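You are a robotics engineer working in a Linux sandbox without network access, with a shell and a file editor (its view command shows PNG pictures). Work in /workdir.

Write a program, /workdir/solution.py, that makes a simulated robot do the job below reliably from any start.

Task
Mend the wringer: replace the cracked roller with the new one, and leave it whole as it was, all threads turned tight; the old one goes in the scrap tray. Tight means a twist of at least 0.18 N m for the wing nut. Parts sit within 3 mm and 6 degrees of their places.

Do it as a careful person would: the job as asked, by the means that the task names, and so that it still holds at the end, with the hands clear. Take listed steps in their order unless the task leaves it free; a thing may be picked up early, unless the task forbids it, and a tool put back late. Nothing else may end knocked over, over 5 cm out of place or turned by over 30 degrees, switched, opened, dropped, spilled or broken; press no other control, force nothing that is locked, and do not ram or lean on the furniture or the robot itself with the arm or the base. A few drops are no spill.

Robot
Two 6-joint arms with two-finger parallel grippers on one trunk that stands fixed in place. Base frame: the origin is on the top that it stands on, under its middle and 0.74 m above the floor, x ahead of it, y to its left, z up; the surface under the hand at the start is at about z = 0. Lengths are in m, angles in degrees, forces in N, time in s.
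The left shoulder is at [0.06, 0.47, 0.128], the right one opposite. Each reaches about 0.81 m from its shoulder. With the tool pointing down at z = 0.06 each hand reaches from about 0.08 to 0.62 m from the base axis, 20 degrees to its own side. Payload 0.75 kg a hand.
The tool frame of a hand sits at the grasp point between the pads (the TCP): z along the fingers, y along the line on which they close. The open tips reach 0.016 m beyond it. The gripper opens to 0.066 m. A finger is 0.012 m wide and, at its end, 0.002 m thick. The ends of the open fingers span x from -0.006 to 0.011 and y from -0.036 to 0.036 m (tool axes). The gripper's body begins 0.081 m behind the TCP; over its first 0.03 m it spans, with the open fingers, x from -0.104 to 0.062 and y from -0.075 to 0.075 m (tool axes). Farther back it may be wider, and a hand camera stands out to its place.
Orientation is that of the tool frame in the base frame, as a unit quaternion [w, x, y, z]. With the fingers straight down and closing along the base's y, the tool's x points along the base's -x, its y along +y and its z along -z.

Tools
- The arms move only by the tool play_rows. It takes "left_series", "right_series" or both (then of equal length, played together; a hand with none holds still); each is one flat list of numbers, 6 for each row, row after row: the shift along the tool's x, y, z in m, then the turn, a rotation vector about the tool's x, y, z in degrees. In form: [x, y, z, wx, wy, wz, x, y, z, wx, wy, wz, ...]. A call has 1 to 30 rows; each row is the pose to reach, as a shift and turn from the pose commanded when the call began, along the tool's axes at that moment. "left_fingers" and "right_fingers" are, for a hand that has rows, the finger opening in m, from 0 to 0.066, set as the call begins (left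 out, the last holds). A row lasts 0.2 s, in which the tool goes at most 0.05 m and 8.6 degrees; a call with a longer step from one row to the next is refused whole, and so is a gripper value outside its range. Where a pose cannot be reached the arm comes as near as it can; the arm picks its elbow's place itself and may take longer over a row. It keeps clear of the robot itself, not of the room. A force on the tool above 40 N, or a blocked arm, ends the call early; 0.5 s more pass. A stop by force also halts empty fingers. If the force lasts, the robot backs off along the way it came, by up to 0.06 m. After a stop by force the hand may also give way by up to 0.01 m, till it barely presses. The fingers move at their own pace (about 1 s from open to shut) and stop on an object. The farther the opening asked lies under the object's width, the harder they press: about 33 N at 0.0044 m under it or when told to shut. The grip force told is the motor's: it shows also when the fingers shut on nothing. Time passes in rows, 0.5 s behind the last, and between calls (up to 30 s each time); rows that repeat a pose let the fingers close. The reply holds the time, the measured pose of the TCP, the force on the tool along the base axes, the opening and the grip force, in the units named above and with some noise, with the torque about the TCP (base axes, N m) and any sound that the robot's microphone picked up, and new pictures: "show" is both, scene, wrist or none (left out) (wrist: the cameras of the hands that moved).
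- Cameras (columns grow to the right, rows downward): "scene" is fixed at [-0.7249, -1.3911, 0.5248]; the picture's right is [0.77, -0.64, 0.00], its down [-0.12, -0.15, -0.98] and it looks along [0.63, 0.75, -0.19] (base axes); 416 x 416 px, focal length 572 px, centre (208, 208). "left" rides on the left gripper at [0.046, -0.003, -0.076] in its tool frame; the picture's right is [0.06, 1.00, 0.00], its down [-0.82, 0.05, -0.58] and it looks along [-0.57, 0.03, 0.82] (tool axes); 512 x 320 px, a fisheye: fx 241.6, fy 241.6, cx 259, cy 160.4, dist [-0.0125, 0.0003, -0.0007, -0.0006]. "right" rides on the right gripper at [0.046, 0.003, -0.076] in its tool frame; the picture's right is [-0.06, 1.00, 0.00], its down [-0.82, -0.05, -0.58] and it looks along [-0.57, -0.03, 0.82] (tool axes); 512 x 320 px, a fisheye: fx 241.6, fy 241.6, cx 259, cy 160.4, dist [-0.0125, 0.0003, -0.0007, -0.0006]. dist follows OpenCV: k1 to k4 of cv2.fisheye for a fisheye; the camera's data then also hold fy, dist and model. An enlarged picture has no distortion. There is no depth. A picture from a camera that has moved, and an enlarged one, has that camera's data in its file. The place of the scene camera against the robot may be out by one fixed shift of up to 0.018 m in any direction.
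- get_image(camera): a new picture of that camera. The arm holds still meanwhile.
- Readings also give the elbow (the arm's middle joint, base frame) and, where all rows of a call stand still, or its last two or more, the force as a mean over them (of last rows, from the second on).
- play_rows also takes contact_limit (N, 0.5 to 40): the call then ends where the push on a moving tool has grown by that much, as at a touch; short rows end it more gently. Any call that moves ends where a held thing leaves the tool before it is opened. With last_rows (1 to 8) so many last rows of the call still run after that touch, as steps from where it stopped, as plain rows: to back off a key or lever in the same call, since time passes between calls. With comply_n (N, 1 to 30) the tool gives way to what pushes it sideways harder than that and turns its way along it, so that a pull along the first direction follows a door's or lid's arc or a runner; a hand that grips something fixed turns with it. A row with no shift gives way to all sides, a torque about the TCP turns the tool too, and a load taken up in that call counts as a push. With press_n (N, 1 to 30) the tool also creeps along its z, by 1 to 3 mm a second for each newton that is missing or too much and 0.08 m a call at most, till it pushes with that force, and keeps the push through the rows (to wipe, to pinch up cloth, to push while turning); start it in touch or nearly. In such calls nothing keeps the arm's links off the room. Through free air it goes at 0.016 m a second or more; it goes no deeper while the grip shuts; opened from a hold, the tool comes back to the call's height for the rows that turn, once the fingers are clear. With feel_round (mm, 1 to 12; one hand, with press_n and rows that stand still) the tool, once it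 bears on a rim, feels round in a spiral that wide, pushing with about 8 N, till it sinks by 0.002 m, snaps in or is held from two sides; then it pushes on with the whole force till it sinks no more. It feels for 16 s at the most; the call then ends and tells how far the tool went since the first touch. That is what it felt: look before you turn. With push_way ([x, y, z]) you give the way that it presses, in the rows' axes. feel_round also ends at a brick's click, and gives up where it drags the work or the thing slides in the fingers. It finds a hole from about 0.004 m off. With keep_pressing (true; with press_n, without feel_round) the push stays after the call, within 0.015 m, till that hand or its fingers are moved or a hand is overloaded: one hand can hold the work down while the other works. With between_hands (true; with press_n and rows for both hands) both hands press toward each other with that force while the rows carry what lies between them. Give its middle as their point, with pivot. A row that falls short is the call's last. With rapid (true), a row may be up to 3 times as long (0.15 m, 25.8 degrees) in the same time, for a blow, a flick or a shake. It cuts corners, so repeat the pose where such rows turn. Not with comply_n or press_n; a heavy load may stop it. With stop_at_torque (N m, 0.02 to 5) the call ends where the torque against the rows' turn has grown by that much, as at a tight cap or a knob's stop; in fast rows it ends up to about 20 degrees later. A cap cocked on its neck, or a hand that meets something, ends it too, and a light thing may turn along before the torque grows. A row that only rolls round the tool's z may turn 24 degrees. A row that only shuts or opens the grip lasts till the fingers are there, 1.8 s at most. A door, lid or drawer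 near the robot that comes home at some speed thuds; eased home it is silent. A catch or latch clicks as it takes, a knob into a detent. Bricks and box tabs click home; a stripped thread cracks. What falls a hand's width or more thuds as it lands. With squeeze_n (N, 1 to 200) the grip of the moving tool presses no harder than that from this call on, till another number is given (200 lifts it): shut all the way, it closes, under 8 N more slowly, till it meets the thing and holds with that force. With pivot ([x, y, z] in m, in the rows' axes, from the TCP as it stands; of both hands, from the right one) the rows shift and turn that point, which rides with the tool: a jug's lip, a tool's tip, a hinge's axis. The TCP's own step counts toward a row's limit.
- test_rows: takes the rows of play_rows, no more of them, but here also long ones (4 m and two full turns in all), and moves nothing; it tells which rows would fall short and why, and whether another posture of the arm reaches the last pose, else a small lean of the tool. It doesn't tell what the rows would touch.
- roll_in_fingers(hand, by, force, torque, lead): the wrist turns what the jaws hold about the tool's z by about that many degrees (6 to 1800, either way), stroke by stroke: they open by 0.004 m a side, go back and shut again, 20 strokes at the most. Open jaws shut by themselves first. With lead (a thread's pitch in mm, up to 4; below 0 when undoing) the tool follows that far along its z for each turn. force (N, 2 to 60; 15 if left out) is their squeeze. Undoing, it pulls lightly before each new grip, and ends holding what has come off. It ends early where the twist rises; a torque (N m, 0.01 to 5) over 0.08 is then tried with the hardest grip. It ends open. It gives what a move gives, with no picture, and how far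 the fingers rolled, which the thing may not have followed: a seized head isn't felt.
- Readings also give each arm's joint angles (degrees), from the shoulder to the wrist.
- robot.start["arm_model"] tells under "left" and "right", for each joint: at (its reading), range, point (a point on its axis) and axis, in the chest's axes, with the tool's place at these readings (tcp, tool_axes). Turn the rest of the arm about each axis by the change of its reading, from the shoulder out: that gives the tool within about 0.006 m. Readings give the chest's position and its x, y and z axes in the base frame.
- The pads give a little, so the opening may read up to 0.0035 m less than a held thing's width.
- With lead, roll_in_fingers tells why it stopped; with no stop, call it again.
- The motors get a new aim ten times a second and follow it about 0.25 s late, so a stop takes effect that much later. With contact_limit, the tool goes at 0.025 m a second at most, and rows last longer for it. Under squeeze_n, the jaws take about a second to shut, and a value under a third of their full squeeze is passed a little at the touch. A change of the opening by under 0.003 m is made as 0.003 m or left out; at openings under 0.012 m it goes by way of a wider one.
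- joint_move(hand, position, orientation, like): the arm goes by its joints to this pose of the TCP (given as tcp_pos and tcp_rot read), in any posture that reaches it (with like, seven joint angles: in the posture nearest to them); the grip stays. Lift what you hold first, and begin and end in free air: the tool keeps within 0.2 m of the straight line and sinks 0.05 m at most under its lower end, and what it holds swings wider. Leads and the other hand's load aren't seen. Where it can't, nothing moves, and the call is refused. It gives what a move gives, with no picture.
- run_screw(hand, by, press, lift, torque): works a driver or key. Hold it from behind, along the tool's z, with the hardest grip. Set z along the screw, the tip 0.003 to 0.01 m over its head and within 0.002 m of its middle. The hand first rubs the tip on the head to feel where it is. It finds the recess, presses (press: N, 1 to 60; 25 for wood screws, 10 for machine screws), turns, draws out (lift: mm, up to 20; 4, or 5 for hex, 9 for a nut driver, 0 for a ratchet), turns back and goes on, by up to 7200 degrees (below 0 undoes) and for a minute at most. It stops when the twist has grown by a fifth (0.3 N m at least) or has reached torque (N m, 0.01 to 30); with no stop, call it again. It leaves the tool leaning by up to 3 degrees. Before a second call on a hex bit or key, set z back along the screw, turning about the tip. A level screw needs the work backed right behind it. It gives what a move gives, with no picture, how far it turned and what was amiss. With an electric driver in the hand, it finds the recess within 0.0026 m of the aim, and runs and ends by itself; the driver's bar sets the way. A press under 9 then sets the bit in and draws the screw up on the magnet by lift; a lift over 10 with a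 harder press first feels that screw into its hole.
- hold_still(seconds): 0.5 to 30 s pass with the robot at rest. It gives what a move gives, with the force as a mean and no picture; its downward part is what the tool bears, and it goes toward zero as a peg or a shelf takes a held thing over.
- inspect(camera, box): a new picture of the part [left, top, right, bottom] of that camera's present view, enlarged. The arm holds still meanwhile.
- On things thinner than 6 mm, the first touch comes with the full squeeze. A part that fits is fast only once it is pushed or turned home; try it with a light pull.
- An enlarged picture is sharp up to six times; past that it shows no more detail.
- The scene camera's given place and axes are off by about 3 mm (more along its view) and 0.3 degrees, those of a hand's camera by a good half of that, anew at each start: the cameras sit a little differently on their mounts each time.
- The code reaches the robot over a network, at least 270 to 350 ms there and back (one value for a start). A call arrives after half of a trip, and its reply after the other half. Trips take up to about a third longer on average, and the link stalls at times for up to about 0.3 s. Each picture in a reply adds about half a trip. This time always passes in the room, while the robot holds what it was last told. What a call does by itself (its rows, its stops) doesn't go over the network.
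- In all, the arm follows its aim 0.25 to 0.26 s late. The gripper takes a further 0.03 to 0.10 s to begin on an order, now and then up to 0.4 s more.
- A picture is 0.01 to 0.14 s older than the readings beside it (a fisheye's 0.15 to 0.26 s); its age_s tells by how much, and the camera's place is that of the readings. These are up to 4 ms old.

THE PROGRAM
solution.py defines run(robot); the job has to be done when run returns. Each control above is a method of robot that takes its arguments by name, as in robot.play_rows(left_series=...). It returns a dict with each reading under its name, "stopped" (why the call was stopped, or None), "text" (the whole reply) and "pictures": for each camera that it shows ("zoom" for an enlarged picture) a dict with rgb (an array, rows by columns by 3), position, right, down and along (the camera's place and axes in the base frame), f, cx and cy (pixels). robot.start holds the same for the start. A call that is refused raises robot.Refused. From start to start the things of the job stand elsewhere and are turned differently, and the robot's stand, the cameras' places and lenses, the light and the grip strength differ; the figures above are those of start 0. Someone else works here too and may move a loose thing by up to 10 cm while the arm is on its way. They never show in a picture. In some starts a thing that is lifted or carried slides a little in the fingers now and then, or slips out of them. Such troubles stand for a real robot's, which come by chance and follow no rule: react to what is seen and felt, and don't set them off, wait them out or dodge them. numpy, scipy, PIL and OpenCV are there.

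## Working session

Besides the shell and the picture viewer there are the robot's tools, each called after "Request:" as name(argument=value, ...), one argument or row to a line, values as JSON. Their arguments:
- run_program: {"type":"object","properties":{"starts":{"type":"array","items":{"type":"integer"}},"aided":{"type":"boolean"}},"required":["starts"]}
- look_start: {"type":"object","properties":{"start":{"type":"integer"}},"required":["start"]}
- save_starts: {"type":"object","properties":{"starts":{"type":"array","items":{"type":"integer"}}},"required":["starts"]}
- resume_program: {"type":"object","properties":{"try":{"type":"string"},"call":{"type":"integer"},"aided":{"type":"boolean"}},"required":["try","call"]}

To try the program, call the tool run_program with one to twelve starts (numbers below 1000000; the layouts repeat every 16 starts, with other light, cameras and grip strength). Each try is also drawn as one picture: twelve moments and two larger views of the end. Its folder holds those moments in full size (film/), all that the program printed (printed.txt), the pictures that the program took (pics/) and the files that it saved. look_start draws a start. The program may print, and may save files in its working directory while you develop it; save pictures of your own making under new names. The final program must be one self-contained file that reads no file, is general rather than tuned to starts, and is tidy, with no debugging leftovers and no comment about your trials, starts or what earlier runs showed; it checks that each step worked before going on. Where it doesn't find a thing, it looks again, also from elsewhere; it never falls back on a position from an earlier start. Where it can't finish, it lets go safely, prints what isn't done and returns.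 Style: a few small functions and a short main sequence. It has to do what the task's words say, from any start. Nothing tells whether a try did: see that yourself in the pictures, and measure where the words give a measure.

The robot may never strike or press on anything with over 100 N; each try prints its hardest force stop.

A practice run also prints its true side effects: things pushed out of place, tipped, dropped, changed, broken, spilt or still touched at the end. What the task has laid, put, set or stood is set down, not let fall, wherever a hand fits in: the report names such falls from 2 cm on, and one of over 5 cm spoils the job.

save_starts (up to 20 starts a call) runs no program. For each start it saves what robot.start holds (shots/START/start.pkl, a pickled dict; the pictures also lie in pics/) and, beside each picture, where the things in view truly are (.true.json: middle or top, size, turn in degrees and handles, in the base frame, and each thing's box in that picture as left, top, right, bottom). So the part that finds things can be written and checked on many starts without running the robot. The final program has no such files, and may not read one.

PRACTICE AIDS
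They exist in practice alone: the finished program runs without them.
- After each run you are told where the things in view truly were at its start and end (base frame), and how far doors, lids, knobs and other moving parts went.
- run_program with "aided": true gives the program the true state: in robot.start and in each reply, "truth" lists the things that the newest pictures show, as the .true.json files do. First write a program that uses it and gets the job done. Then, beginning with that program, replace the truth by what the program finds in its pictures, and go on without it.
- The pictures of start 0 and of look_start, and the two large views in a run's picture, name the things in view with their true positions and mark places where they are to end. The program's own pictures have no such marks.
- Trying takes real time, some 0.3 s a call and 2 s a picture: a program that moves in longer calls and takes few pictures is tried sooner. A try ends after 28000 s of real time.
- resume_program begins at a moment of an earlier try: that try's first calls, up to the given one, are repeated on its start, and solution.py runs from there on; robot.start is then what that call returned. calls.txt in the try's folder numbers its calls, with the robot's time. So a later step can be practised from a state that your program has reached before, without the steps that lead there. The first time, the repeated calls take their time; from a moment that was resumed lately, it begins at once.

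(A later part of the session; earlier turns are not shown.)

```bash
cd /workdir; cat dev/src/f_moves.py
```

```text
# ---------------------------------------------------------------- planning

OVERVIEWS = [(300, 170), (210, 110), (260, 380), (420, 490)]
APPROACH = 45
# Margins round the hand, and room between the part and the open fingers.
ROOMY, TIGHT = [(10, 26), (6, 26), (3, 26), (3, 12)], [(0, 12), (-2, 8)]
# The directions in which the hand may rise from the two ends of a way.
UP = (0, 0, 1)
SLANTS = [(UP, UP), *(pair for x, y in product((0, .7, -.7), repeat=2) if x or y
                      for pair in (((x, y, 1), UP), (UP, (x, y, 1))))]


def overview(arm, number):
    x, y = OVERVIEWS[number]
    return arm.base @ down((x, y * arm.side, 300), 0, -12)


def ways(arm, columns):
    """Corners of ways between two columns of poses, low and short ones first: across, by the front, or plumb."""
    found = []
    for z in sorted({T[2, 3] for column in columns for T in column}) if all(columns) else ():
        A, B = (min(column, key=lambda T: abs(T[2, 3] - z)) for column in columns)
        between, top = arm.line(A, B, 10), max(A[2, 3], B[2, 3])
        found.append((A[2, 3] + B[2, 3], [A, B]))
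        for turned, y in product((.5, 0, 1), (0, 150, 300)):
            corner = pose((-120, y * arm.side, top), between[int(turned * (len(between) - 1))][:3, :3])
            found.append((2 * top + 100 + (norm(gap(corner, A)[:3]) + norm(gap(corner, B)[:3])) / 10, [A, corner, B]))
        if min(tilt_of(A), tilt_of(B)) < 155:
            found.append((2 * top + 300, [A, *(down((*T[:2, 3], top), heading(T)) for T in (A, B)), B]))
    return [way for _, way in sorted(found, key=lambda f: f[0])]


def travel(bench, arm, goal, **options):
    """Moves the hand, and what it holds, along a clear way."""
    start, around, points = arm.tool, bench.around(arm, arm.part), hand_points(round(arm.opening) if arm.part else OPEN)
    if (np.abs(gap(goal, start))[[0, 1, 3, 4, 5]] < (8, 8, 3, 3, 5)).all():
        return arm.move(goal, step=15, **options)
    if arm.part:
        points = np.vstack([points, apply(arm.hold, arm.part.points)])

    def clear(T):
        swept = apply(T, points)
        return (170 < arm.stretch(T) < REACH + 8 - margin / 2 and swept[:, 2].min() > 12
                and clear_of(swept, around, margin) and clear_of(arm.forearm(T), around, 30))

    def column(end, slant):
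        apart = [thing for thing in around if clear_of(apply(end, points), [thing], -3)]
        poses = (pose(np.multiply(slant, max(0, z - end[2, 3]))) @ end for z in range(0, 301, 15))
        return list(filter(clear, takewhile(lambda T: clear_of(apply(T, points), apart, -3), poses)))

    for slants, margin in product(SLANTS, (14, 9, 5, 1)):
        for way in ways(arm, list(map(column, (start, goal), slants))):
            if all(clear(T) for A, B in zip(way, way[1:]) for T in arm.line(A, B, 15)):
                print('   travel', arm.name, margin, slants if slants != (UP, UP) else '', [T[:3, 3].round().tolist() for T in way])  # DEV
                stops = [B for A, B in zip([start, *way], [*way, goal]) if norm(gap(A, B)) > .01]
                with suppress(Unreachable):
                    return arm.move(*stops, step=20 if arm.part else 35, **options)
    raise Trouble(f'the {arm.name} hand has no clear way')


def retire(bench, arm):
    if np.abs(gap(arm.tool, overview(arm, 2))).max() > 25:
        travel(bench, arm, overview(arm, 2))


def effort(arm, part, T, grip):
    """How awkward the grip is with the part at T: a tilted hand, a twisted wrist, a stretched arm."""
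    tool = T @ grip
    return ((180 - tilt_of(tool)) / 10 + abs(arm.wrist(tool) - arm.bearing(tool)) / 400 * on_wringer(T)
            + max(0, arm.stretch(raised(tool, part.lift(T))) - 560) / 8)


def easiest(bench, arm, part, poses, grip, margin, room):
    """Of some poses of the part, the easiest one at which the opened hand has space for this grip, or None."""
    hand = np.vstack([hand_points(part.opening(grip, room)), hand_points(part.opening(grip, 0))])
    others, least = bench.others(part), np.where(hand[:, 2] < -40, min(margin, 3) + 5, -6)
    for T in sorted(poses, key=lambda T: round(effort(arm, part, T, grip), 2)):
        tool = T @ grip
        points, stations = apply(tool, hand), (tool, raised(tool, part.lift(T)), backed(tool, APPROACH))
        if (max(map(arm.stretch, stations)) < REACH and (points[:, 2] > least).all()
                and clear_of(points, others, margin) and clear_of(arm.forearm(tool), others, 35 + margin / 2)
                and all(map(arm.reaches, stations))):
            return T


def plan(bench, part, goals, makeshift, failures):
    """The easiest arm, grip and opening to bring the part to one of the goals. A round part is turned to suit.

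    Tight fits and skewed grips are only tried after failures.
    """
    def cost(arm, grip):
        ends = sum(min(effort(arm, part, T, grip) for T in poses) for poses in (starts, goals[:16]))
        return ends + abs(grip[1, 3]) / 8 + arm.stretch(part.T @ grip) / 300 + np.ptp(part.between(grip)) / 30

    starts, grips = part.alike(part.T), part.grips()
    if makeshift:
        starts, grips = [part.T], part.makeshift_grips((0, 45, 22, 68)[failures // 4 % 4])
    options = sorted(product(bench.arms, grips), key=lambda option: cost(*option))
    for (margin, room), (arm, grip) in product(ROOMY + TIGHT * bool(failures), options):
        start = easiest(bench, arm, part, starts, grip, margin, room)
        if start is not None and easiest(bench, arm, part, goals, grip, max(0, margin), 26) is not None:
            part.T = start
            print('  plan', part.name, arm.name, makeshift, margin, room, 'tilt %.0f' % (180 - tilt_of(start @ grip)), grip[:3, 3].round(), part.between(grip).round())  # DEV
            return arm, grip, part.opening(grip, room)
    raise Trouble(f'no hand can move the {part.name}')


def parking(bench, part, R=np.eye(3), suits=None):
    """Poses of the part, turned by R, on bare table and clear of all else; the handiest first."""
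    def free(T):
        points = apply(T, part.points)
        return (all(200 + margin < arm.stretch(down(T[:3, 3])) < REACH - 20 for arm in arms)
                and norm(gap(T, bench.body.T)[:2]) > 175 and bench.bare.at(points, 'table').min() > .35
                and clear_of(points, bench.others(part), margin) and clear_of(points, reserved, margin + 12)
                and (suits is None or suits(T)))

    def distance(T):
        return norm([T[0, 3] + 110, T[1, 3] - 1.7 * part.seat[1, 3], 0 if part.toppled else wrap(heading(T), 180)])

    carrier, rest = bench.holder(part) or bench.nearest(part.T), part.resting(R)
    reserved = [thing for owner, thing in bench.reserved.items() if owner is not part]
    yaws = range(0, 360, 45 if tilt_of(rest) > 1 or part.toppled else 90) if part.small else (0, 30, -30, 90, -90)
    grid = product(range(-220, 200, 20), range(-500, 500, 20), yaws)
    spots = sorted((upright((x, y, 0), yaw) @ rest for x, y, yaw in grid), key=distance)
    for arms, margin in product(({carrier, bench.nearest(part.seat)}, {carrier}), (38, 28, 18)):
        found = list(islice(filter(free, spots), (3 if suits else 20) * len(yaws)))
        if len(found) > len(yaws):
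            break
    if not found:
        raise Trouble(f'there is no room for the {part.name}')
    return found


# ---------------------------------------------------------------- looking

SPINS = [(0, 0, 0, 0, 0, spin) for spin in (0, 22, -22, 90)]


def survey(bench):
    """Views of the whole table."""
    views = []
    for arm, number in product(bench.arms, range(len(OVERVIEWS))):
        travel(bench, arm, overview(arm, number), opening=OPEN)
        views.append(bench.look(arm))
    return views


def glance(bench, T):
    """Two crossed views from over a place."""
    arm = bench.nearest(T)
    retire(bench, bench.other(arm))
    views, around = [], bench.around(arm)
    for turn in (-45, 45):
        for back, z in product(np.linspace(0, 1, 11), (200, 250, 300)):
            x, y, _ = T[:3, 3] + back * (overview(arm, 0)[:3, 3] - T[:3, 3])
            post = down((x, y, z), arm.bearing(down(T[:3, 3])) + turn)
            if arm.reaches(post) and clear_of(apply(post, hand_points(OPEN)), around, 40):
                travel(bench, arm, post, opening=OPEN)
                views.append(bench.look(arm))
                break
    return views


def look_for(bench, thing, place):
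    """Looks for a thing round a place; it takes views of the whole table to show the ends of a long one."""
    views = glance(bench, place)
    for view, other in product(views, bench.others(thing, bench.body, bench.frame)):
        if not other.small and not on_wringer(other.T):
            bench.refit(bench.nearest(place), view, other, [4, 4, .5, .1, .1, 2])
    return bench.search(thing, views if thing.small else views + survey(bench), (thing.T, *thing.perches))


def find_again(bench, thing):
    """Looks for a thing that may have been moved or have fallen: where it was, and then ever farther off."""
    places = [pose((x, y, 0)) for x in (-170, 90) for y in range(-450, 451, 225)]
    for place in (thing.T, *sorted(places, key=lambda T: norm(gap(T, thing.T)[:2]))):
        if look_for(bench, thing, place) and (norm(gap(thing.T, place)[:2]) < 50 or look_for(bench, thing, thing.T)):
            return
    raise Trouble(f'the {thing.name} is nowhere to be seen')


def measure(bench, arm):
    """Finds how the part sits in the fingers; tells whether it saw that."""
    part, view = arm.part, bench.look(arm)
    slips, tilt = [(0, 0, z, 0, tilt, 0) for z, tilt in product((0, 6, 12), part.tilts)], max(.5, max(part.tilts) / 4)
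    seen = bench.refit(arm, view, part, [3, .7, 2, .7, tilt, 6 if part.small else .5], slips, view.tool)
    if part.small:
        bench.refit(arm, arm.look(zoom=[176, 50, 336, 210]), part, [1.5, .5, 1, .5, tilt / 2, 8], frame=view.tool)
    arm.hold = inv(arm.tool) @ part.T
    return seen


def watch(bench, arm):
    """Has the other hand look at the end of a long part over the wringer; tells whether it saw it.

    What is amiss along the part is put down to the grip, and the rest to the arm.
    """
    helper, part = bench.other(arm), arm.part
    post = down((-15, 215 * helper.side, part.seat[2, 3] + 100 if part is bench.bar else 235), 0, 6)
    if np.abs(gap(helper.tool, post)).max() > 15:
        travel(bench, helper, post)
    guesses = [(0, y, 0, 0, 0, 0) for y in (0, 7, -7, 14, -14)]
    seen = bench.refit(helper, bench.look(helper), part, [2, 4, 1, 1, .2, .7], guesses, pose(part.T[:3, 3]))
    arm.errors[18:] += gap(part.T @ inv(arm.hold), arm.tool) * (1, 0, 1, 1, 1, 1)
    arm.hold = inv(arm.tool) @ part.T
    return seen


# ---------------------------------------------------------------- handling

def shut_on(arm, part, T, makeshift):
    """Goes in to the tool pose T and shuts the fingers on the part."""
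    opening = arm.opening
    arm.move(raised(backed(T, 4), 5), raised(T, 4), step=8)
    arm.settle(raised(T, 4), .8, 2)
    arm.move(T, step=2, free=False)
    if arm.push > 6:
        arm.relax()
    error = gap(arm.tool, T)  # DEV
    arm.grip(0)
    print('   shut', part.name, error, arm.opening, arm.value('contact_force'))  # DEV
    if not (arm.opening > 2 if makeshift else abs(arm.opening - part.width) < 3.5):
        back_off(arm, opening)
        raise Lost(f'the fingers did not get the {part.name}')
    arm.load(part)
    arm.hold[1, 3] -= part.between(inv(arm.hold)).mean()


def lift(bench, arm, makeshift):
    start, height = arm.tool, arm.part.lift(arm.part.T)
    end = backed(start, height + 16) if makeshift else raised(start, height)
    arm.move(nudge(start, gap(end, start) / 2), step=5, free=False)
    arm.move(end, step=5)
    measure(bench, arm)


def fetch(bench, part, goals, makeshift, failures):
    """Picks the part up so that it can go to one of the goals."""
    for _ in range(3):
        arm, grip, opening = plan(bench, part, goals, makeshift, failures)
        retire(bench, bench.other(arm))
        travel(bench, arm, backed(part.T @ grip, APPROACH), opening=opening)
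        expected, view, tilt = part.T, bench.look(arm), 4 if part.toppled else .2 if part.small else 1.7
        if not (part.fitted or bench.refit(arm, view, part, [5, 5, 3, tilt, tilt, 6], SPINS) or failures > 1):
            raise Lost(f'the {part.name} is not where it was')
        if np.abs(gap(part.T, expected)).max() < 7:
            shut_on(arm, part, part.T @ grip, makeshift)
            lift(bench, arm, makeshift)
            return arm
    raise Lost(f'the {part.name} keeps moving')


def lower(arm, T, start):
    """Lowers the hand from a height over the tool pose T till it bears on something."""
    for height in (*np.linspace(start, 0, int(start / 8) + 2)[1:], -3, -5, -7, -9, -11, -14):
        arm.move(raised(T, height), step=3, free=False)
        print('   lower %.1f' % height, gap(arm.tool, raised(T, height))[:3], arm.value('contact_force'))  # DEV
        if gap(arm.tool, T)[2] - height > (5.5 if height >= 0 else 4) + 6 * arm.part.mass or arm.push > 11:
            return


def wiggle(arm):
    """Rubs the part round on what it bears on, so that it can drop into its seat."""
    start = raised(arm.lead(arm.read, arm.q), -4)
    spiral = [pose(rot([0, 0, 45 * k]) @ (2 + k / 6, 0, 0)) @ start for k in range(17)]
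    arm.play([*spiral, start])


def set_down(bench, arm, goals):
    """Brings the held part to rest at one of the goals."""
    part = arm.part
    choices = (easiest(bench, arm, part, goals, inv(arm.hold), margin, 26) for margin in (10, 6, 3, -2))
    goal = next((T for T in choices if T is not None), None)
    if goal is None:
        raise Trouble(f'the {arm.name} hand has nowhere to put the {part.name}')
    fitting = on_wringer(goal)
    entrance = part.depth + part.seat[2, 3] - goal[2, 3] if fitting else 26 * (part is bench.old)
    aim = pose([0, np.sign(goal[1, 3]) * part.chamfer * fitting, 0]) @ goal
    aim = DEV.bias(part, fitting) @ aim  # DEV
    travel(bench, arm, raised(aim, entrance + 14) @ inv(arm.hold))
    for look in (measure,) if not fitting else (measure, measure) if part.small else (measure, watch, watch):
        if not look(bench, arm) and fitting:
            raise Trouble(f'the {part.name} cannot be made out in the hand')
        above = raised(aim, entrance + 14) @ inv(arm.hold)
        if arm.stretch(above) > REACH + 3:
            raise Trouble(f'the {part.name} has slid in the fingers')
        arm.settle(raised(above, -7), .6 if fitting else 2)
    lower(arm, aim @ inv(arm.hold), entrance + 7)
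    if fitting and part.small and gap(part.T, goal)[2] > 1.5:
        print('  stuck', part.name, gap(part.T, goal)[:3])  # DEV
        wiggle(arm)
        print('  wiggled', gap(part.T, goal)[:3], arm.value('contact_force'))  # DEV
        lower(arm, aim @ inv(arm.hold), max(0, gap(part.T, goal)[2]))
    if fitting and not part.small:
        measure(bench, arm)
    print('  set down', part.name, gap(part.T, goal), 'stretch %.0f tilt %.0f' % (arm.stretch(above), 180 - tilt_of(above)))  # DEV
    if not (np.abs(gap(part.T, goal)) < ((6, 6, max(3, entrance / 3), 3.5, 3.5, 6) if fitting else 12)).all():
        arm.move(above, step=5, free=False)
        raise Trouble(f'the {part.name} did not go home')


def back_off(arm, opening):
    arm.grip(opening)
    arm.move(backed(arm.tool, APPROACH), step=10)


def release(bench, arm):
    """Lets go of the part and makes sure that it stays."""
    part, opening = arm.part, min(OPEN, arm.opening + 28)
    arm.load(None)
    arm.relax()
    back_off(arm, opening)
    if part.small and not part.fitted:
        R = part.T[:3, :3] if part.toppled else rot([0, 0, heading(part.T)])
        part.T = pose((*part.T[:2, 3], part.resting(R)[2, 3]), R)
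    spread = [1, 2, 1, .3, .3, 2] if part.fitted else [4, 4, 2, .3, .3, 8]
    if not bench.refit(arm, bench.look(arm), part, spread) and not part.fitted:
        raise Lost(f'the {part.name} did not stay where it was put')


def detour(bench, part, failures):
    """Where the part has to go first, if anywhere.

    One that has toppled is tipped back onto its foot, or else moved as it lies to where a hand has room for that.
    After three failures, a part is put down to be taken anew.
    """
    def tippable(T):
        near = [nudge(T, np.array([d, d, 0, 0, 0, d])) for d in (0, 12, -12)]
        return any(all(easiest(bench, arm, part, [T], grip, 16, 26) is not None for T in near)
                   for arm, grip in product(bench.arms, grips))

    if not part.toppled:
        return parking(bench, part) if failures % 4 == 3 else None
    tipped = pose(R=rot(unit(np.cross(part.T[:3, 2], (0, 0, 1))) * min(90, tilt_of(part.T)))) @ part.T
    grips = [grip for grip in part.makeshift_grips(0) if tilt_of(tipped @ grip) > 133]
    return parking(bench, part, part.T[:3, :3], tippable) if failures % 2 else parking(bench, part, tipped[:3, :3])


def bring(bench, part, goals, finish=release):
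    """Takes the part to one of the poses that the function `goals` gives."""
    failures = 0
    for _ in range(24):
        try:
            stops = detour(bench, part, failures)
            places = stops or goals(bench, part)
            if not (stops or part.fitted or bench.holder(part)) and any(norm(gap(part.T, T)[:3]) < 30 for T in places):
                return
            makeshift = bool(stops) and part.small and not part.fitted
            arm = bench.holder(part) or fetch(bench, part, places, makeshift, failures)
            set_down(bench, arm, places)
            if not stops:
                return finish(bench, arm)
            release(bench, arm)
            find_again(bench, part)
            failures = 0
        except Lost as trouble:
            print(trouble)
            DEV.trouble(bench, trouble)  # DEV
            believed = part.T
            find_again(bench, part)
            failures = failures + 1 if np.abs(gap(part.T, believed)).max() < 8 else 0
        except Trouble as trouble:
            print(trouble)
            DEV.trouble(bench, trouble)  # DEV
            failures += 1
    raise Trouble(f'the {part.name} could not be moved')
```

```bash
cd /workdir; cat dev/src/g_job.py
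```

```text
# ---------------------------------------------------------------- wing nuts

UNDO, DO_UP = 1, -1


def nut_grip(arm, nut, way):
    """The grip on the hub that leaves the longest stroke that way."""
    middle = arm.bearing(down(nut.T[:3, 3])) - 75 * way
    yaw = middle + wrap(heading(nut.T) + 90 - middle, 180)
    return upright((*nut.T[:2, 3], max(BAR_TOP + 2.3, nut.T[2, 3]) + nut.point[1]), yaw) @ down((nut.point[0], 0, 0))


def take_nut(bench, arm, nut, way):
    """Grips the nut on its stud."""
    height = nut.T[2, 3]
    bench.refit(arm, bench.look(arm), nut, [1.5, 1.5, .3, .3, .3, 20], SPINS)
    nut.T = upright((*nut.T[:2, 3], height), heading(nut.T))
    T = nut_grip(arm, nut, way)
    arm.move(T, step=8)
    arm.settle(T, .8, 2)
    error = gap(arm.tool, T)[:3]  # DEV
    arm.grip(0)
    print('  take', nut.name, '%.1f' % height, round(heading(nut.T)), error, arm.opening)  # DEV
    nut.T = upright((*nut.seat[:2, 3], height), heading(nut.T))
    return abs(arm.opening - nut.width) < 3.5


def stroke(arm, nut, way):
    """Turns the gripped nut by up to half a turn; tells whether it went all the way without coming tight."""
    start, before, T = arm.command, arm.wrist(arm.tool), nut.T
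    angle = min(180, 165 - way * (before - arm.bearing(arm.tool)))
    rows = [start @ twist([0, 0, 0, 0, 0, -way * a]) for a in np.linspace(0, angle, 9 if way == UNDO else 13)[1:]]
    done = arm.play(rows) if way == UNDO else arm.play(rows, stop_at_torque=.25)
    turned = arm.wrist(arm.tool) - before
    nut.T = T @ twist([0, 0, max(turned / 360 * PITCH, BAR_TOP - T[2, 3]), 0, 0, turned])
    print('   stroke %.0f' % turned, arm.value('wrist_torque'), arm.value('contact_force'))  # DEV
    return done


def comes_off(arm):
    """Pulls lightly on the gripped nut; one that is on its thread holds the hand back."""
    start, height = arm.command, arm.tool[2, 3]
    for pull, rise in ((8, .8), (14, 5)):
        if not arm.play([raised(start, pull)] * 2):
            return False
        print('   pull', pull, '%.1f' % (arm.tool[2, 3] - height), arm.value('contact_force'))  # DEV
        if arm.tool[2, 3] - height < rise or arm.push < -8:
            arm.play([start])
            return False
    return True


def wind_back(arm, nut, way):
    """Opens the fingers and turns the hand back over the nut for the next stroke."""
    arm.grip(60)
    start, angle = raised(arm.command, 10), arm.wrist(nut_grip(arm, nut, way)) - arm.wrist(arm.tool)
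    arm.play([start @ twist([0, 0, 0, 0, 0, -a]) for a in (0, angle / 2, angle)])


def unscrew(bench, nut):
    arm = bench.arms[bench.nuts.index(nut)]
    travel(bench, arm, raised(nut_grip(arm, nut, UNDO), 30), opening=60)
    for _ in range(30):
        if take_nut(bench, arm, nut, UNDO):
            stroke(arm, nut, UNDO)
            hold = inv(arm.tool) @ nut.T
            if nut.T[2, 3] > THREAD_START - 1.5 and comes_off(arm):
                nut.T = arm.tool @ hold
                arm.load(nut)
                return put_aside(bench, nut)
        wind_back(arm, nut, UNDO)
    raise Trouble(f'the {nut.name} does not come off')


def start_thread(bench, arm):
    """Gives the nut that rests on its stud a first half turn, and makes sure that the thread has taken it."""
    nut = arm.part
    arm.play([raised(arm.lead(arm.read, arm.q), -2)])
    stroke(arm, nut, DO_UP)
    if comes_off(arm):
        raise Trouble(f'the thread did not take the {nut.name}')
    arm.load(None)
    nut.T = upright((*nut.seat[:2, 3], THREAD_START - PITCH / 2), heading(nut.T))


def on_stud(bench, nut):
    place = (*nut.seat[:2, 3], THREAD_START)
    return [upright(place, bench.arms[bench.nuts.index(nut)].bearing(down(place)) + 15)]


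def screw_on(bench, nut):
    arm = bench.arms[bench.nuts.index(nut)]
    bring(bench, nut, on_stud, start_thread)
    stops = 0
    for _ in range(30):
        wind_back(arm, nut, DO_UP)
        if take_nut(bench, arm, nut, DO_UP):
            stops = 0 if stroke(arm, nut, DO_UP) else stops + 1
            if stops == 2 and nut.T[2, 3] < BAR_TOP + 2:
                nut.T[2, 3] = BAR_TOP
                return back_off(arm, 60)
    raise Trouble(f'the {nut.name} does not come tight')


# ---------------------------------------------------------------- the job

def find_wringer(bench, arm):
    """Looks for the wringer, and makes its frame the arm's world."""
    solids = [Solid(s.colour, apply(t.T, s.points)) for t in (bench.frame, bench.bar, bench.old) for s in t.solids]
    whole = Thing(solids, yaws=range(-60, 61, 4))
    for number in range(len(OVERVIEWS)):
        arm.move(overview(arm, number), opening=OPEN)
        view = arm.look()
        fits = [Fit(view, [whole.at(T)], [], pose(view.tool[:3, 3]), [15, 15, 8, 4, 4, 6], 24)
                for T, _ in Evidence([view], [bench.body], (350, 0, 0), (330, 600)).best(whole, 5)]
        for fit in sorted(fits, key=lambda fit: -fit.share):
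            print('wringer', arm.name, fit.T[:3, 3], ['%.2f %d' % (f.share, f.count) for f in fits])  # DEV
            if fit.share > .6 and fit.count > 300:
                arm.rebase(inv(upright((*fit.T[:2, 3], 0), heading(fit.T))))
                effects = arm.effects(arm.read, arm.q, camera=True)
                return arm.learn(effects, gap(inv(fit.T) @ view.tool, arm.tool), np.eye(6))
    raise Trouble(f'the {arm.name} camera does not find the wringer')


def calibrate(bench, arm):
    """Calibrates the arm by several views of the wringer and of its own fingers."""
    y, known, views, seen = STUD_Y * arm.side, [bench.frame, bench.bar, bench.old], [], 0
    for T in (arm.tool, down((-40, y, 270)), *(down((0, y, 235), yaw) for yaw in (-90 * arm.side, 180, 0))):
        arm.move(T)
        views.append(arm.look())
        seen += arm.calibrate(views[-1], known, bench.nuts + bench.bearings)
        arm.adopt_base()
    if seen < 3:
        raise Trouble(f'the {arm.name} camera does not make out the wringer')
    arm.calibrate_mount(views)


def get_ready(bench):
    """Calibrates the arms on the wringer and finds the loose things."""
    for arm in bench.arms:
        arm.move(overview(arm, 2), opening=OPEN)
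    for arm in bench.arms:
        find_wringer(bench, arm)
        calibrate(bench, arm)
        arm.move(overview(arm, 2))
    bench.body.T = bench.arms[0].base
    views = survey(bench)
    for thing in (Thing(leaflet_shape(), yaws=range(-40, 41, 3)), bench.tray, Thing(cradle_shape()), bench.new):
        if bench.search(thing, views) or bench.search(thing, views + survey(bench)):
            bench.things.append(thing)
    if bench.tray not in bench.things or bench.new not in bench.things:
        raise Trouble('the scrap tray or the new roller is nowhere to be seen')
    bench.bare = Evidence(views, bench.things, (0, 0, 0), (420, 700))
    bench.bare.level(0, 'table')  # DEV
    bench.bare.maps = []  # DEV
    bench.reserved[bench.bar] = bench.bar.at(parking(bench, bench.bar)[0])


def put_aside(bench, part):
    """Parks the part. One that has fallen where no hand gets at it may lie there till there is more room."""
    try:
        bring(bench, part, parking)
    except Trouble:
        if bench.holder(part) or on_wringer(part.T):
            raise


def in_seat(bench, part):
    return part.alike(part.seat)


def centre(bench, arm):
    """Slides the roller to the middle of its end play, and lets go of it."""
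    arm.relax()
    for _ in range(8):
        if abs(arm.part.T[1, 3]) > .7:
            arm.play([pose((0, -np.clip(arm.part.T[1, 3], -1.5, 1.5), 0)) @ arm.command])
            print('   centre', arm.part.T[:3, 3], arm.value('contact_force'))  # DEV
    release(bench, arm)


def put_in(bench, part):
    bring(bench, part, in_seat, centre if part is bench.new else release)


def in_tray(bench, roller):
    """Looks where the tray now is, and gives the roller's poses in it."""
    arm, tray = bench.holder(roller), bench.tray
    if arm:
        bench.search(tray, [bench.look(arm)], [tray.T])
    else:
        find_again(bench, tray)
    return roller.alike(tray.T @ pose([0, 0, 27]))


def scrap(bench, roller):
    for _ in range(4):
        bring(bench, roller, in_tray)
        if norm(gap(roller.T, in_tray(bench, roller)[0])[:3]) < 30:
            return
    raise Trouble(f'the {roller.name} is not in the tray')


def inspect_work(bench):
    """Makes sure that the parts which show are still in their places."""
    for arm, nut in zip(bench.arms, bench.nuts):
        views = glance(bench, nut.T)
        for part in (bench.bar, nut):
            guesses = SPINS if part.small else SPINS[:1]
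            seen = any(bench.refit(arm, view, part, [2, 2, 1, .3, .3, 20 * part.small + .5], guesses) for view in views)
            print('   final', part.name, seen, gap(part.T, part.seat))  # DEV
            if not seen or norm(gap(part.T, part.seat)[:3]) > 5:
                raise Trouble(f'the {part.name} does not seem to be in its place')


def steps(bench):
    return [('finding the things', get_ready),
            *((f'taking off the {nut.name}', unscrew, nut) for nut in bench.nuts),
            *((f'taking out the {part.name}', put_aside, part) for part in (bench.bar, *bench.bearings)),
            ('scrapping the cracked roller', scrap, bench.old),
            *((f'putting in the {part.name}', put_in, part) for part in (bench.new, *bench.bearings, bench.bar)),
            *((f'screwing on the {nut.name}', screw_on, nut) for nut in bench.nuts),
            ('checking the work', inspect_work)]


def let_go(bench, arm):
    """Puts down what the hand holds: on bare table if it can, or else on whatever lies under it."""
    part = arm.part
    try:
        set_down(bench, arm, parking(bench, part))
    except Trouble:
        lower(arm, raised(arm.tool, -part.T[2, 3]), part.T[2, 3])
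    release(bench, arm)


def withdraw(bench, arm):
    """Frees the hand and takes it away."""
    if arm.part:
        with suppress(Exception):
            let_go(bench, arm)
    if arm.opening < 40 and not arm.part:
        with suppress(Exception):
            back_off(arm, 60)
    with suppress(Exception):
        retire(bench, arm)


def run(robot):
    bench = Bench(robot)
    todo = steps(bench)
    try:
        while todo:
            name, action, *arguments = todo[0]
            action(bench, *arguments)
            print('done:', name)
            del todo[0]
    except Exception as trouble:
        print(f'{trouble}; not done:', ', '.join(name for name, *_ in todo))
    for arm in sorted(bench.arms, key=lambda arm: arm.part is not None):
        withdraw(bench, arm)
```

```bash
cd /workdir; cat dev/dbg.py; cat dev/src/e_bench.py; ls runs | tail -5; cat dev/ed.py
```

```text
"""dev: debugging helpers round sol.py"""
import sol,json,glob,time
from sol import *
from rec import Rec,load,checkpoint,restore
np.set_printoptions(precision=2,suppress=True,linewidth=170)
def draw(view,things,others=(),scale=2):
    im=np.clip(np.exp(view.log)-12,0,255).astype(np.uint8)[...,::-1]
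    im=cv2.resize(im,None,fx=scale,fy=scale,interpolation=cv2.INTER_CUBIC)
    if things:
        P,u,N,s=outline(view,things,others)
        for p,a,b in zip(u,*s): cv2.circle(im,tuple(np.round(((p+.5)*scale-.5)*8).astype(int).tolist()),7,(255,0,255) if a!=b else (0,255,255),-1,cv2.LINE_AA,3)
    return im
def grid(ims,cols,out='/workdir/dev/m.png',h=None):
    H=h or max(i.shape[0] for i in ims)
    ims=[cv2.resize(i,(int(i.shape[1]*H/i.shape[0]),H),interpolation=cv2.INTER_AREA if H<i.shape[0] else cv2.INTER_CUBIC) for i in ims]
    W=max(i.shape[1] for i in ims); ims=[np.pad(i,((0,0),(0,W-i.shape[1]),(0,0))) for i in ims]
    while len(ims)%cols: ims.append(np.zeros_like(ims[0]))
    cv2.imwrite(out,np.vstack([np.hstack(ims[k:k+cols]) for k in range(0,len(ims),cols)]))
def picfile(f):
    p=json.load(open(f+'.json')); p['rgb']=cv2.imread(f+'.png')[...,::-1].copy(); return p
def zoom(robot,cam,base,X,name,half=36):
    u=np.round(View(cam,base).project(np.array(X,float)))
    r=robot.inspect(camera='scene', box=[int(u[0]-half),int(u[1]-half),int(u[0]+half),int(u[1]+half)])
    cv2.imwrite(name+'.png', r['pictures']['zoom']['rgb'][..., ::-1])
def true(robot,base,name,cam='left'):
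    return [(apply(base,np.array(t['centre'])*1000),t['yaw'],t.get('tilt')) for t in robot.get_image(camera=cam).get('truth',[]) if t['name']==name]
def replay(run,ck,lo,hi,src=None):
    """yields (n,arm,view,entry) for hand pictures, with the calibration of a checkpoint"""
    class R:
        def __getattr__(s,k): return lambda **kw: s.r
    rb=Rec.__new__(Rec); rb.r=R(); b=restore(rb,src or run,ck)[0]; fake=R()
    for a in b.arms.values(): a.robot=fake
    for e in load(run):
        if 'left_tcp_pos' in e['r']:
            for a in b.arms.values(): a.reply=e['r']
        if lo<=e['n']<=hi and e['name'] in('get_image','inspect') and e['kw']['camera']!='scene':
            a=b.arms[e['kw']['camera']]; fake.r=e['r']; yield e['n'],a,a.look(e['kw'].get('box')),b
class Dev:
    robot=None; nfit=0
    def fit(s,b,arm,view,thing,fit):
        if s.robot and (fit.share<.6 or not 'nut' in getattr(thing,'name','') or arm.part):
            cv2.imwrite(f'fit_{s.robot.n:04d}.jpg',draw(view,[thing.at(fit.T)],b.around(arm,thing),1.5))
    def bias(s,part,fitting): return np.eye(4)
    def trouble(s,b,t):
        print('!! at call',s.robot and s.robot.n,flush=True)
sol.DEV=DEV=Dev()
def convert(o,robot):
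    """a bench of the present classes with the state of a pickled one"""
    class R: start=o.arms[0].robot_start
    b=Bench(R)
    new={t.name:t for t in [*b.nuts,*b.bearings,b.bar,b.old,b.new,b.tray]}
    for a,oa in zip(b.arms,o.arms):
        for key,v in vars(oa).items():
            if key not in('part','robot','chain'): setattr(a,key,v)
        a.chain=Chain(R.start,a.name,a.base); a.part=oa.part and new[oa.part.name]; a.robot=robot
    shapes={2:leaflet_shape,3:cradle_shape}
    b.things=[b.body,b.frame]; b.body.T=o.body.T
    for t in o.things[2:]:
        n=new.get(t.name) or Thing(shapes[len(t.solids)]()); n.T=t.T; b.things.append(n)
    b.bare=o.bare; b.reserved={b.new:b.new,b.bar:b.bar.at(o.reserved[o.bar].T)}
    return b
def restore(robot,run,name,old=restore):
    import pickle,rec
    o=old(robot,run,name); d=sorted(glob.glob(f'/workdir/runs/{run}*'))[0]
    if not hasattr(o.arms[0],'robot_start'): o.arms[0].robot_start=rec.unpack(pickle.load(open(d+'/log.pkl','rb'))['r'])
    return o
def drive(robot,resume=None,upto=99,then=None):
    """runs the steps with checkpoints; resume=(run,k)"""
    DEV.robot=robot=Rec(robot); k=0; t=time.time()
    if resume:
        k=resume[1]; b=convert(restore(robot,resume[0],str(k)),robot); k=resume[2] if len(resume)>2 else k
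        for a in b.arms: a.reply=robot.start
    else: b=Bench(robot)
    out=open('summary.txt','w')
    import contextlib,sys,traceback
    with open('detail.txt','w',buffering=1) as f, contextlib.redirect_stdout(f):
        try:
            for name,action,*args in steps(b)[k:upto]:
                print('##',k,name); action(b,*args); k+=1; checkpoint(robot,str(k),b)
            if then: then(b)
            for arm in b.arms: retire(b,arm)
        except Exception: traceback.print_exc(file=f)
    L=open('detail.txt').read().splitlines()
    print('reached step',k,'calls',robot.n,'real %.0f s'%(time.time()-t),'cpu %.0f'%time.process_time())
    print(' | '.join([l[:130] for l in L if l and l[0] not in ' #=' and not l.startswith('wringer')][-14:]).replace(' | !! at call',' @'))
class Replay:
    """fake robot: gives the logged replies in order"""
    class Refused(Exception): pass
    def __init__(s,run): s.L=load(run); s.start=s.L[0]['r']; s.k=0; s.n=s.L[0]['n']
    def __getattr__(s,name):
        def call(**kw):
            s.k+=1; e=s.L[s.k]; s.n=e['n']; assert e['name']==name,(e['n'],e['name'],name); return e['r']
        return call
# ---------------------------------------------------------------- the bench

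OPEN = 66


def on_wringer(T):
    return T[2, 3] > 90


def on_floor(T, things):
    """The pose T, raised from the table onto the floor of a thing where there is one."""
    depth = cast(things, np.array([*T[:2, 3], 9]), np.array([[0, 0, -1]]))[0][0]
    return raised(T, max(0, 9 - depth))


class Part(Thing):
    """A part of the wringer.

    depth: how far it sits in its seat; chamfer: how far outward the seat's mouth lies;
    point: where the fingers take it; width: what they then read.
    sides, leans and shifts vary the grip; rolls and turns leave the part looking the same.
    tilts: the tilts in the fingers that the hand's own camera can tell apart.
    falls: the spins and tilts with which it may lie after a fall; waists: the heights and sides to take it by then.
    """
    sides, leans, shifts, rolls, turns, falls = (90, -90), (0,), (0,), (0,), (0,), ()
    chamfer, mass, tilts = 0, .05, (0, 8, -8, 16, -16)

    def __init__(self, name, solids, seat):
        super().__init__(solids, pose(seat))
        self.name, self.seat, self.points = name, self.T, skin(solids, 4 if self.small else 8)
        self.rests = [self.resting(np.eye(3)), *(self.resting(rot([0, tilt * s, 0]) @ rot([0, 0, spin]))
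                                                  for spin, tilt in self.falls for s in (1, -1))]
        self.perches = [self.seat @ twist([0, 0, self.depth * rise, tilt, 0, 0])
                        for rise, tilt in ((0, 0), (1, 0), (.5, 5), (.5, -5))]

    def resting(self, R):
        """The pose, turned by R, in which it touches the table round the origin."""
        points = self.points @ R.T
        return pose(-(points.min(0) + points.max(0) * (1, 1, 0)) / (2, 2, 1), R)

    @property
    def fitted(self):
        return on_wringer(self.T) and norm(gap(self.T, self.seat)[:2]) < 12 and not self.toppled

    @property
    def toppled(self):
        return self.small and tilt_of(self.T) > 40

    def grips(self):
        """The proper tool poses, in the part's frame."""
        return [upright((0, shift, self.point[1]), side) @ down((self.point[0], 0, 0), 0, lean)
                for side, lean, shift in product(self.sides, self.leans, self.shifts)]

    def makeshift_grips(self, skew):
        """Tool poses that would hold a small part as it lies, with the fingertips just off what it lies on."""
        x, y, _ = self.T[:3, 2 * self.toppled]
        floor, grips = apply(self.T, self.points)[:, 2].min(), []
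        for (waist, side), turn, lean in product(self.waists, (0, 180), (0, 15, -15, 30, -30, 45, -45)):
            middle, angle = apply(self.T, (0, 0, waist)), np.radians(abs(lean))
            yaw = np.degrees(np.arctan2(y, x)) + side + turn + skew
            depth = (min(middle[2] - floor - .5, 10) - 5 * np.sin(angle)) / np.cos(angle)
            grips.append(inv(self.T) @ down(middle, yaw, lean) @ pose([-3, 0, depth - 16]))
        return grips

    def between(self, grip):
        """From where to where the part reaches between the fingers."""
        x, y, z = apply(inv(grip), self.points).T
        y = np.append(y[(np.abs(x - 3) < 9) & (z < 16)], 0)
        return np.array([y.min(), y.max()])

    def opening(self, grip, room):
        return min(OPEN, round(2 * np.abs(self.between(grip)).max()) + room)

    def alike(self, T):
        """The poses that come to the same as T."""
        return [T @ pose(R=rot([0, 0, turn]) @ rot([0, roll, 0])) for roll in self.rolls for turn in self.turns]

    def lift(self, T):
        """How far to raise it from T to have it clear."""
        return 14 + self.depth * on_wringer(T)


class Nut(Part):
    depth, point, width, sides, turns = STUD_TOP - BAR_TOP, (1, 17), 16.5, (90,), (0, 180)
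    falls, waists, tilts = ((0, 118), (15, 90), (-15, 90)), ((13, 0), (5, 90)), (0,)

    def __init__(self, name, y):
        super().__init__(name, nut_shape(), (0, y, BAR_TOP))
        self.perches = [upright((0, y, THREAD_START), yaw) for yaw in range(0, 180, 20)]


class Bar(Part):
    depth, point, width, leans, mass = STUD_TOP - BAR_TOP + 16, (2.5, 12), 33.3, (0, 10, -10, 20, -20), .15


class Bearing(Part):
    depth, chamfer, point, width, leans = 23.5, 1.3, (2.5, 47), 16.5, (0, 10, -10)
    falls, waists = ((0, 90), (90, 90), (0, 55), (90, 55), (90, 22)), ((40, 0), (13, 0))


class Roller(Part):
    depth, point, width, mass = 30.5, (1, 3), 44, .45
    sides, leans, shifts = (90,), (0, 10, -10, 20, -20, 30, -30), (0, 12, -12, 24, -24)
    rolls, turns = (0, 10, -10, 20, -20, 30, -30), (0, 180)


class Bench:
    """The arms, and what is known of the things on the table."""

    def __init__(self, robot):
        self.arms = [Arm(robot, 'left', 1), Arm(robot, 'right', -1)]
        self.body, self.frame, self.tray = Thing(robot_shape()), Thing(frame_shape()), Thing(tray_shape())
        self.nuts = [Nut(f'{arm.name} wing nut', STUD_Y * arm.side) for arm in self.arms]
        self.bearings = [Bearing(f'{arm.name} bearing', bearing_shape(), (0, 131.5 * arm.side, 104))
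                         for arm in self.arms]
        self.bar = Bar('pressure bar', bar_shape(), (0, 0, BAR_TOP - 8))
        self.old = Roller('cracked roller', roller_shape('cracked'), (0, 0, 102))
        self.new = Roller('new roller', roller_shape('cream'), (0, 0, 102))
        self.things = [self.body, self.frame, *self.nuts, *self.bearings, self.bar, self.old]
        self.tray.name, self.bare, self.reserved = 'scrap tray', None, {self.new: self.new}

    def other(self, arm):
        return self.arms[arm is self.arms[0]]

    def nearest(self, T):
        return min(self.arms, key=lambda arm: arm.stretch(down(T[:3, 3])))

    def holder(self, part):
        return next((arm for arm in self.arms if arm.part is part), None)

    def others(self, *left_out):
        return [thing for thing in self.things if thing not in left_out]

    def around(self, arm, *left_out):
        """What an arm sees and has to avoid."""
        return [*self.others(*left_out), Thing(hand_shape(self.other(arm).opening), self.other(arm).tool)]

    def look(self, arm):
        """A picture, which also calibrates the arm where it shows the wringer."""
        view = arm.look()
        arm.calibrate(view, [self.frame], self.around(arm, self.frame))
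        if arm.part:
            arm.part.T = arm.tool @ arm.hold
        return view

    def refit(self, arm, view, thing, spread, guesses=(np.zeros(6),), frame=None):
        """Moves the thing to where the view shows it, starting from guessed motions; tells whether it is there."""
        frame = upright(thing.T[:3, 3], heading(thing.T)) if frame is None else frame
        around, fits = self.around(arm, thing), []
        for guess in guesses:
            if not fits or fits[0].share < .7:
                guessed = thing.at(frame @ twist(guess) @ inv(frame) @ thing.T)
                fits.append(Fit(view, [guessed], around, frame, spread, 12))
        best = max(fits, key=lambda fit: fit.share + .1 * (fit is fits[0]))
        print('   fit', thing.name, gap(best.T, thing.T), '%.2f %d' % (best.share, best.count), *['%.2f' % f.share for f in fits[:9] if len(fits) > 1])  # DEV
        DEV.fit(self, arm, view, thing, best)  # DEV
        if best.share > .45:
            thing.T = best.T
        return best.share > .45

    def search(self, thing, views, guesses=()):
        """Moves the thing to where the views show it; tells whether they do.

        It may be at a guess or on the table, and a small one also on top of the bar or the wringer.
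        """
        others, count, best, found = self.others(thing), 2 if thing.small else 8, 2, False
        on_table = Evidence(views, others, (50, 0, 0), (340, 620)).best(thing, count)
        likely = [(on_floor(T, others), score) for T, score in on_table]
        tops = [raised(self.bar.T, 8)] if self.bar.fitted else [raised(self.bar.T, 8), pose((0, 0, 116))]
        for top in tops if thing.small else ():
            on_top = Evidence(views, others, top[:3, 3], 70 + 150 * np.abs(top[:2, 1])).best(thing, count)
            likely += [(T, score + .15) for T, score in on_top if abs((inv(top) @ T)[0, 3]) < top[2, 3] / 8 + 18]
        for T, weight in [(T, .9) for T in guesses] + likely:
            spread = [12, 12, 1.5 if thing.small else 3, 1, 1, 8]
            if thing.small and tilt_of(T) > 10:
                spread = [12, 12, 5.5 if on_wringer(T) else 1.5, 7, 7, 8]
            fits = [Fit(view, [thing.at(T)], others, pose(T[:3, 3]), spread, 12) for view in views]
            scores = [weight ** 3 * fit.count * (fit.share - .45) for fit in fits]
            sum(scores) > 0 and print('     try', T[:3, 3], T[:3, 2], round(heading(T)), '%.2f %.1f' % (weight, sum(scores)), [(int(f.count), round(float(f.share), 2)) for f in fits])  # DEV
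            T = fits[np.argmax(scores)].T
            if sum(scores) > best and clear_of(apply(T, [thing.solids[0].middle]), others, -3):
                best, thing.T, found = sum(scores), T, True
        print('   search', thing.name, best, thing.T[:3, 3], thing.T[:3, 2], heading(thing.T))  # DEV
        return found
029_start107
029_start109
029_start110
029_start111
029_start98
def sub(f,a,b,n=1):
    p='/workdir/dev/src/'+f; s=open(p).read(); assert s.count(a)>=1,(f,a[:60]); assert n==0 or s.count(a)==n,(f,a[:60],s.count(a)); open(p,'w').write(s.replace(a,b))
def between(f,a,b,new):
    p='/workdir/dev/src/'+f; s=open(p).read(); i=s.index(a); j=s.index(b,i) if b else len(s); open(p,'w').write(s[:i]+new+s[j:])
```

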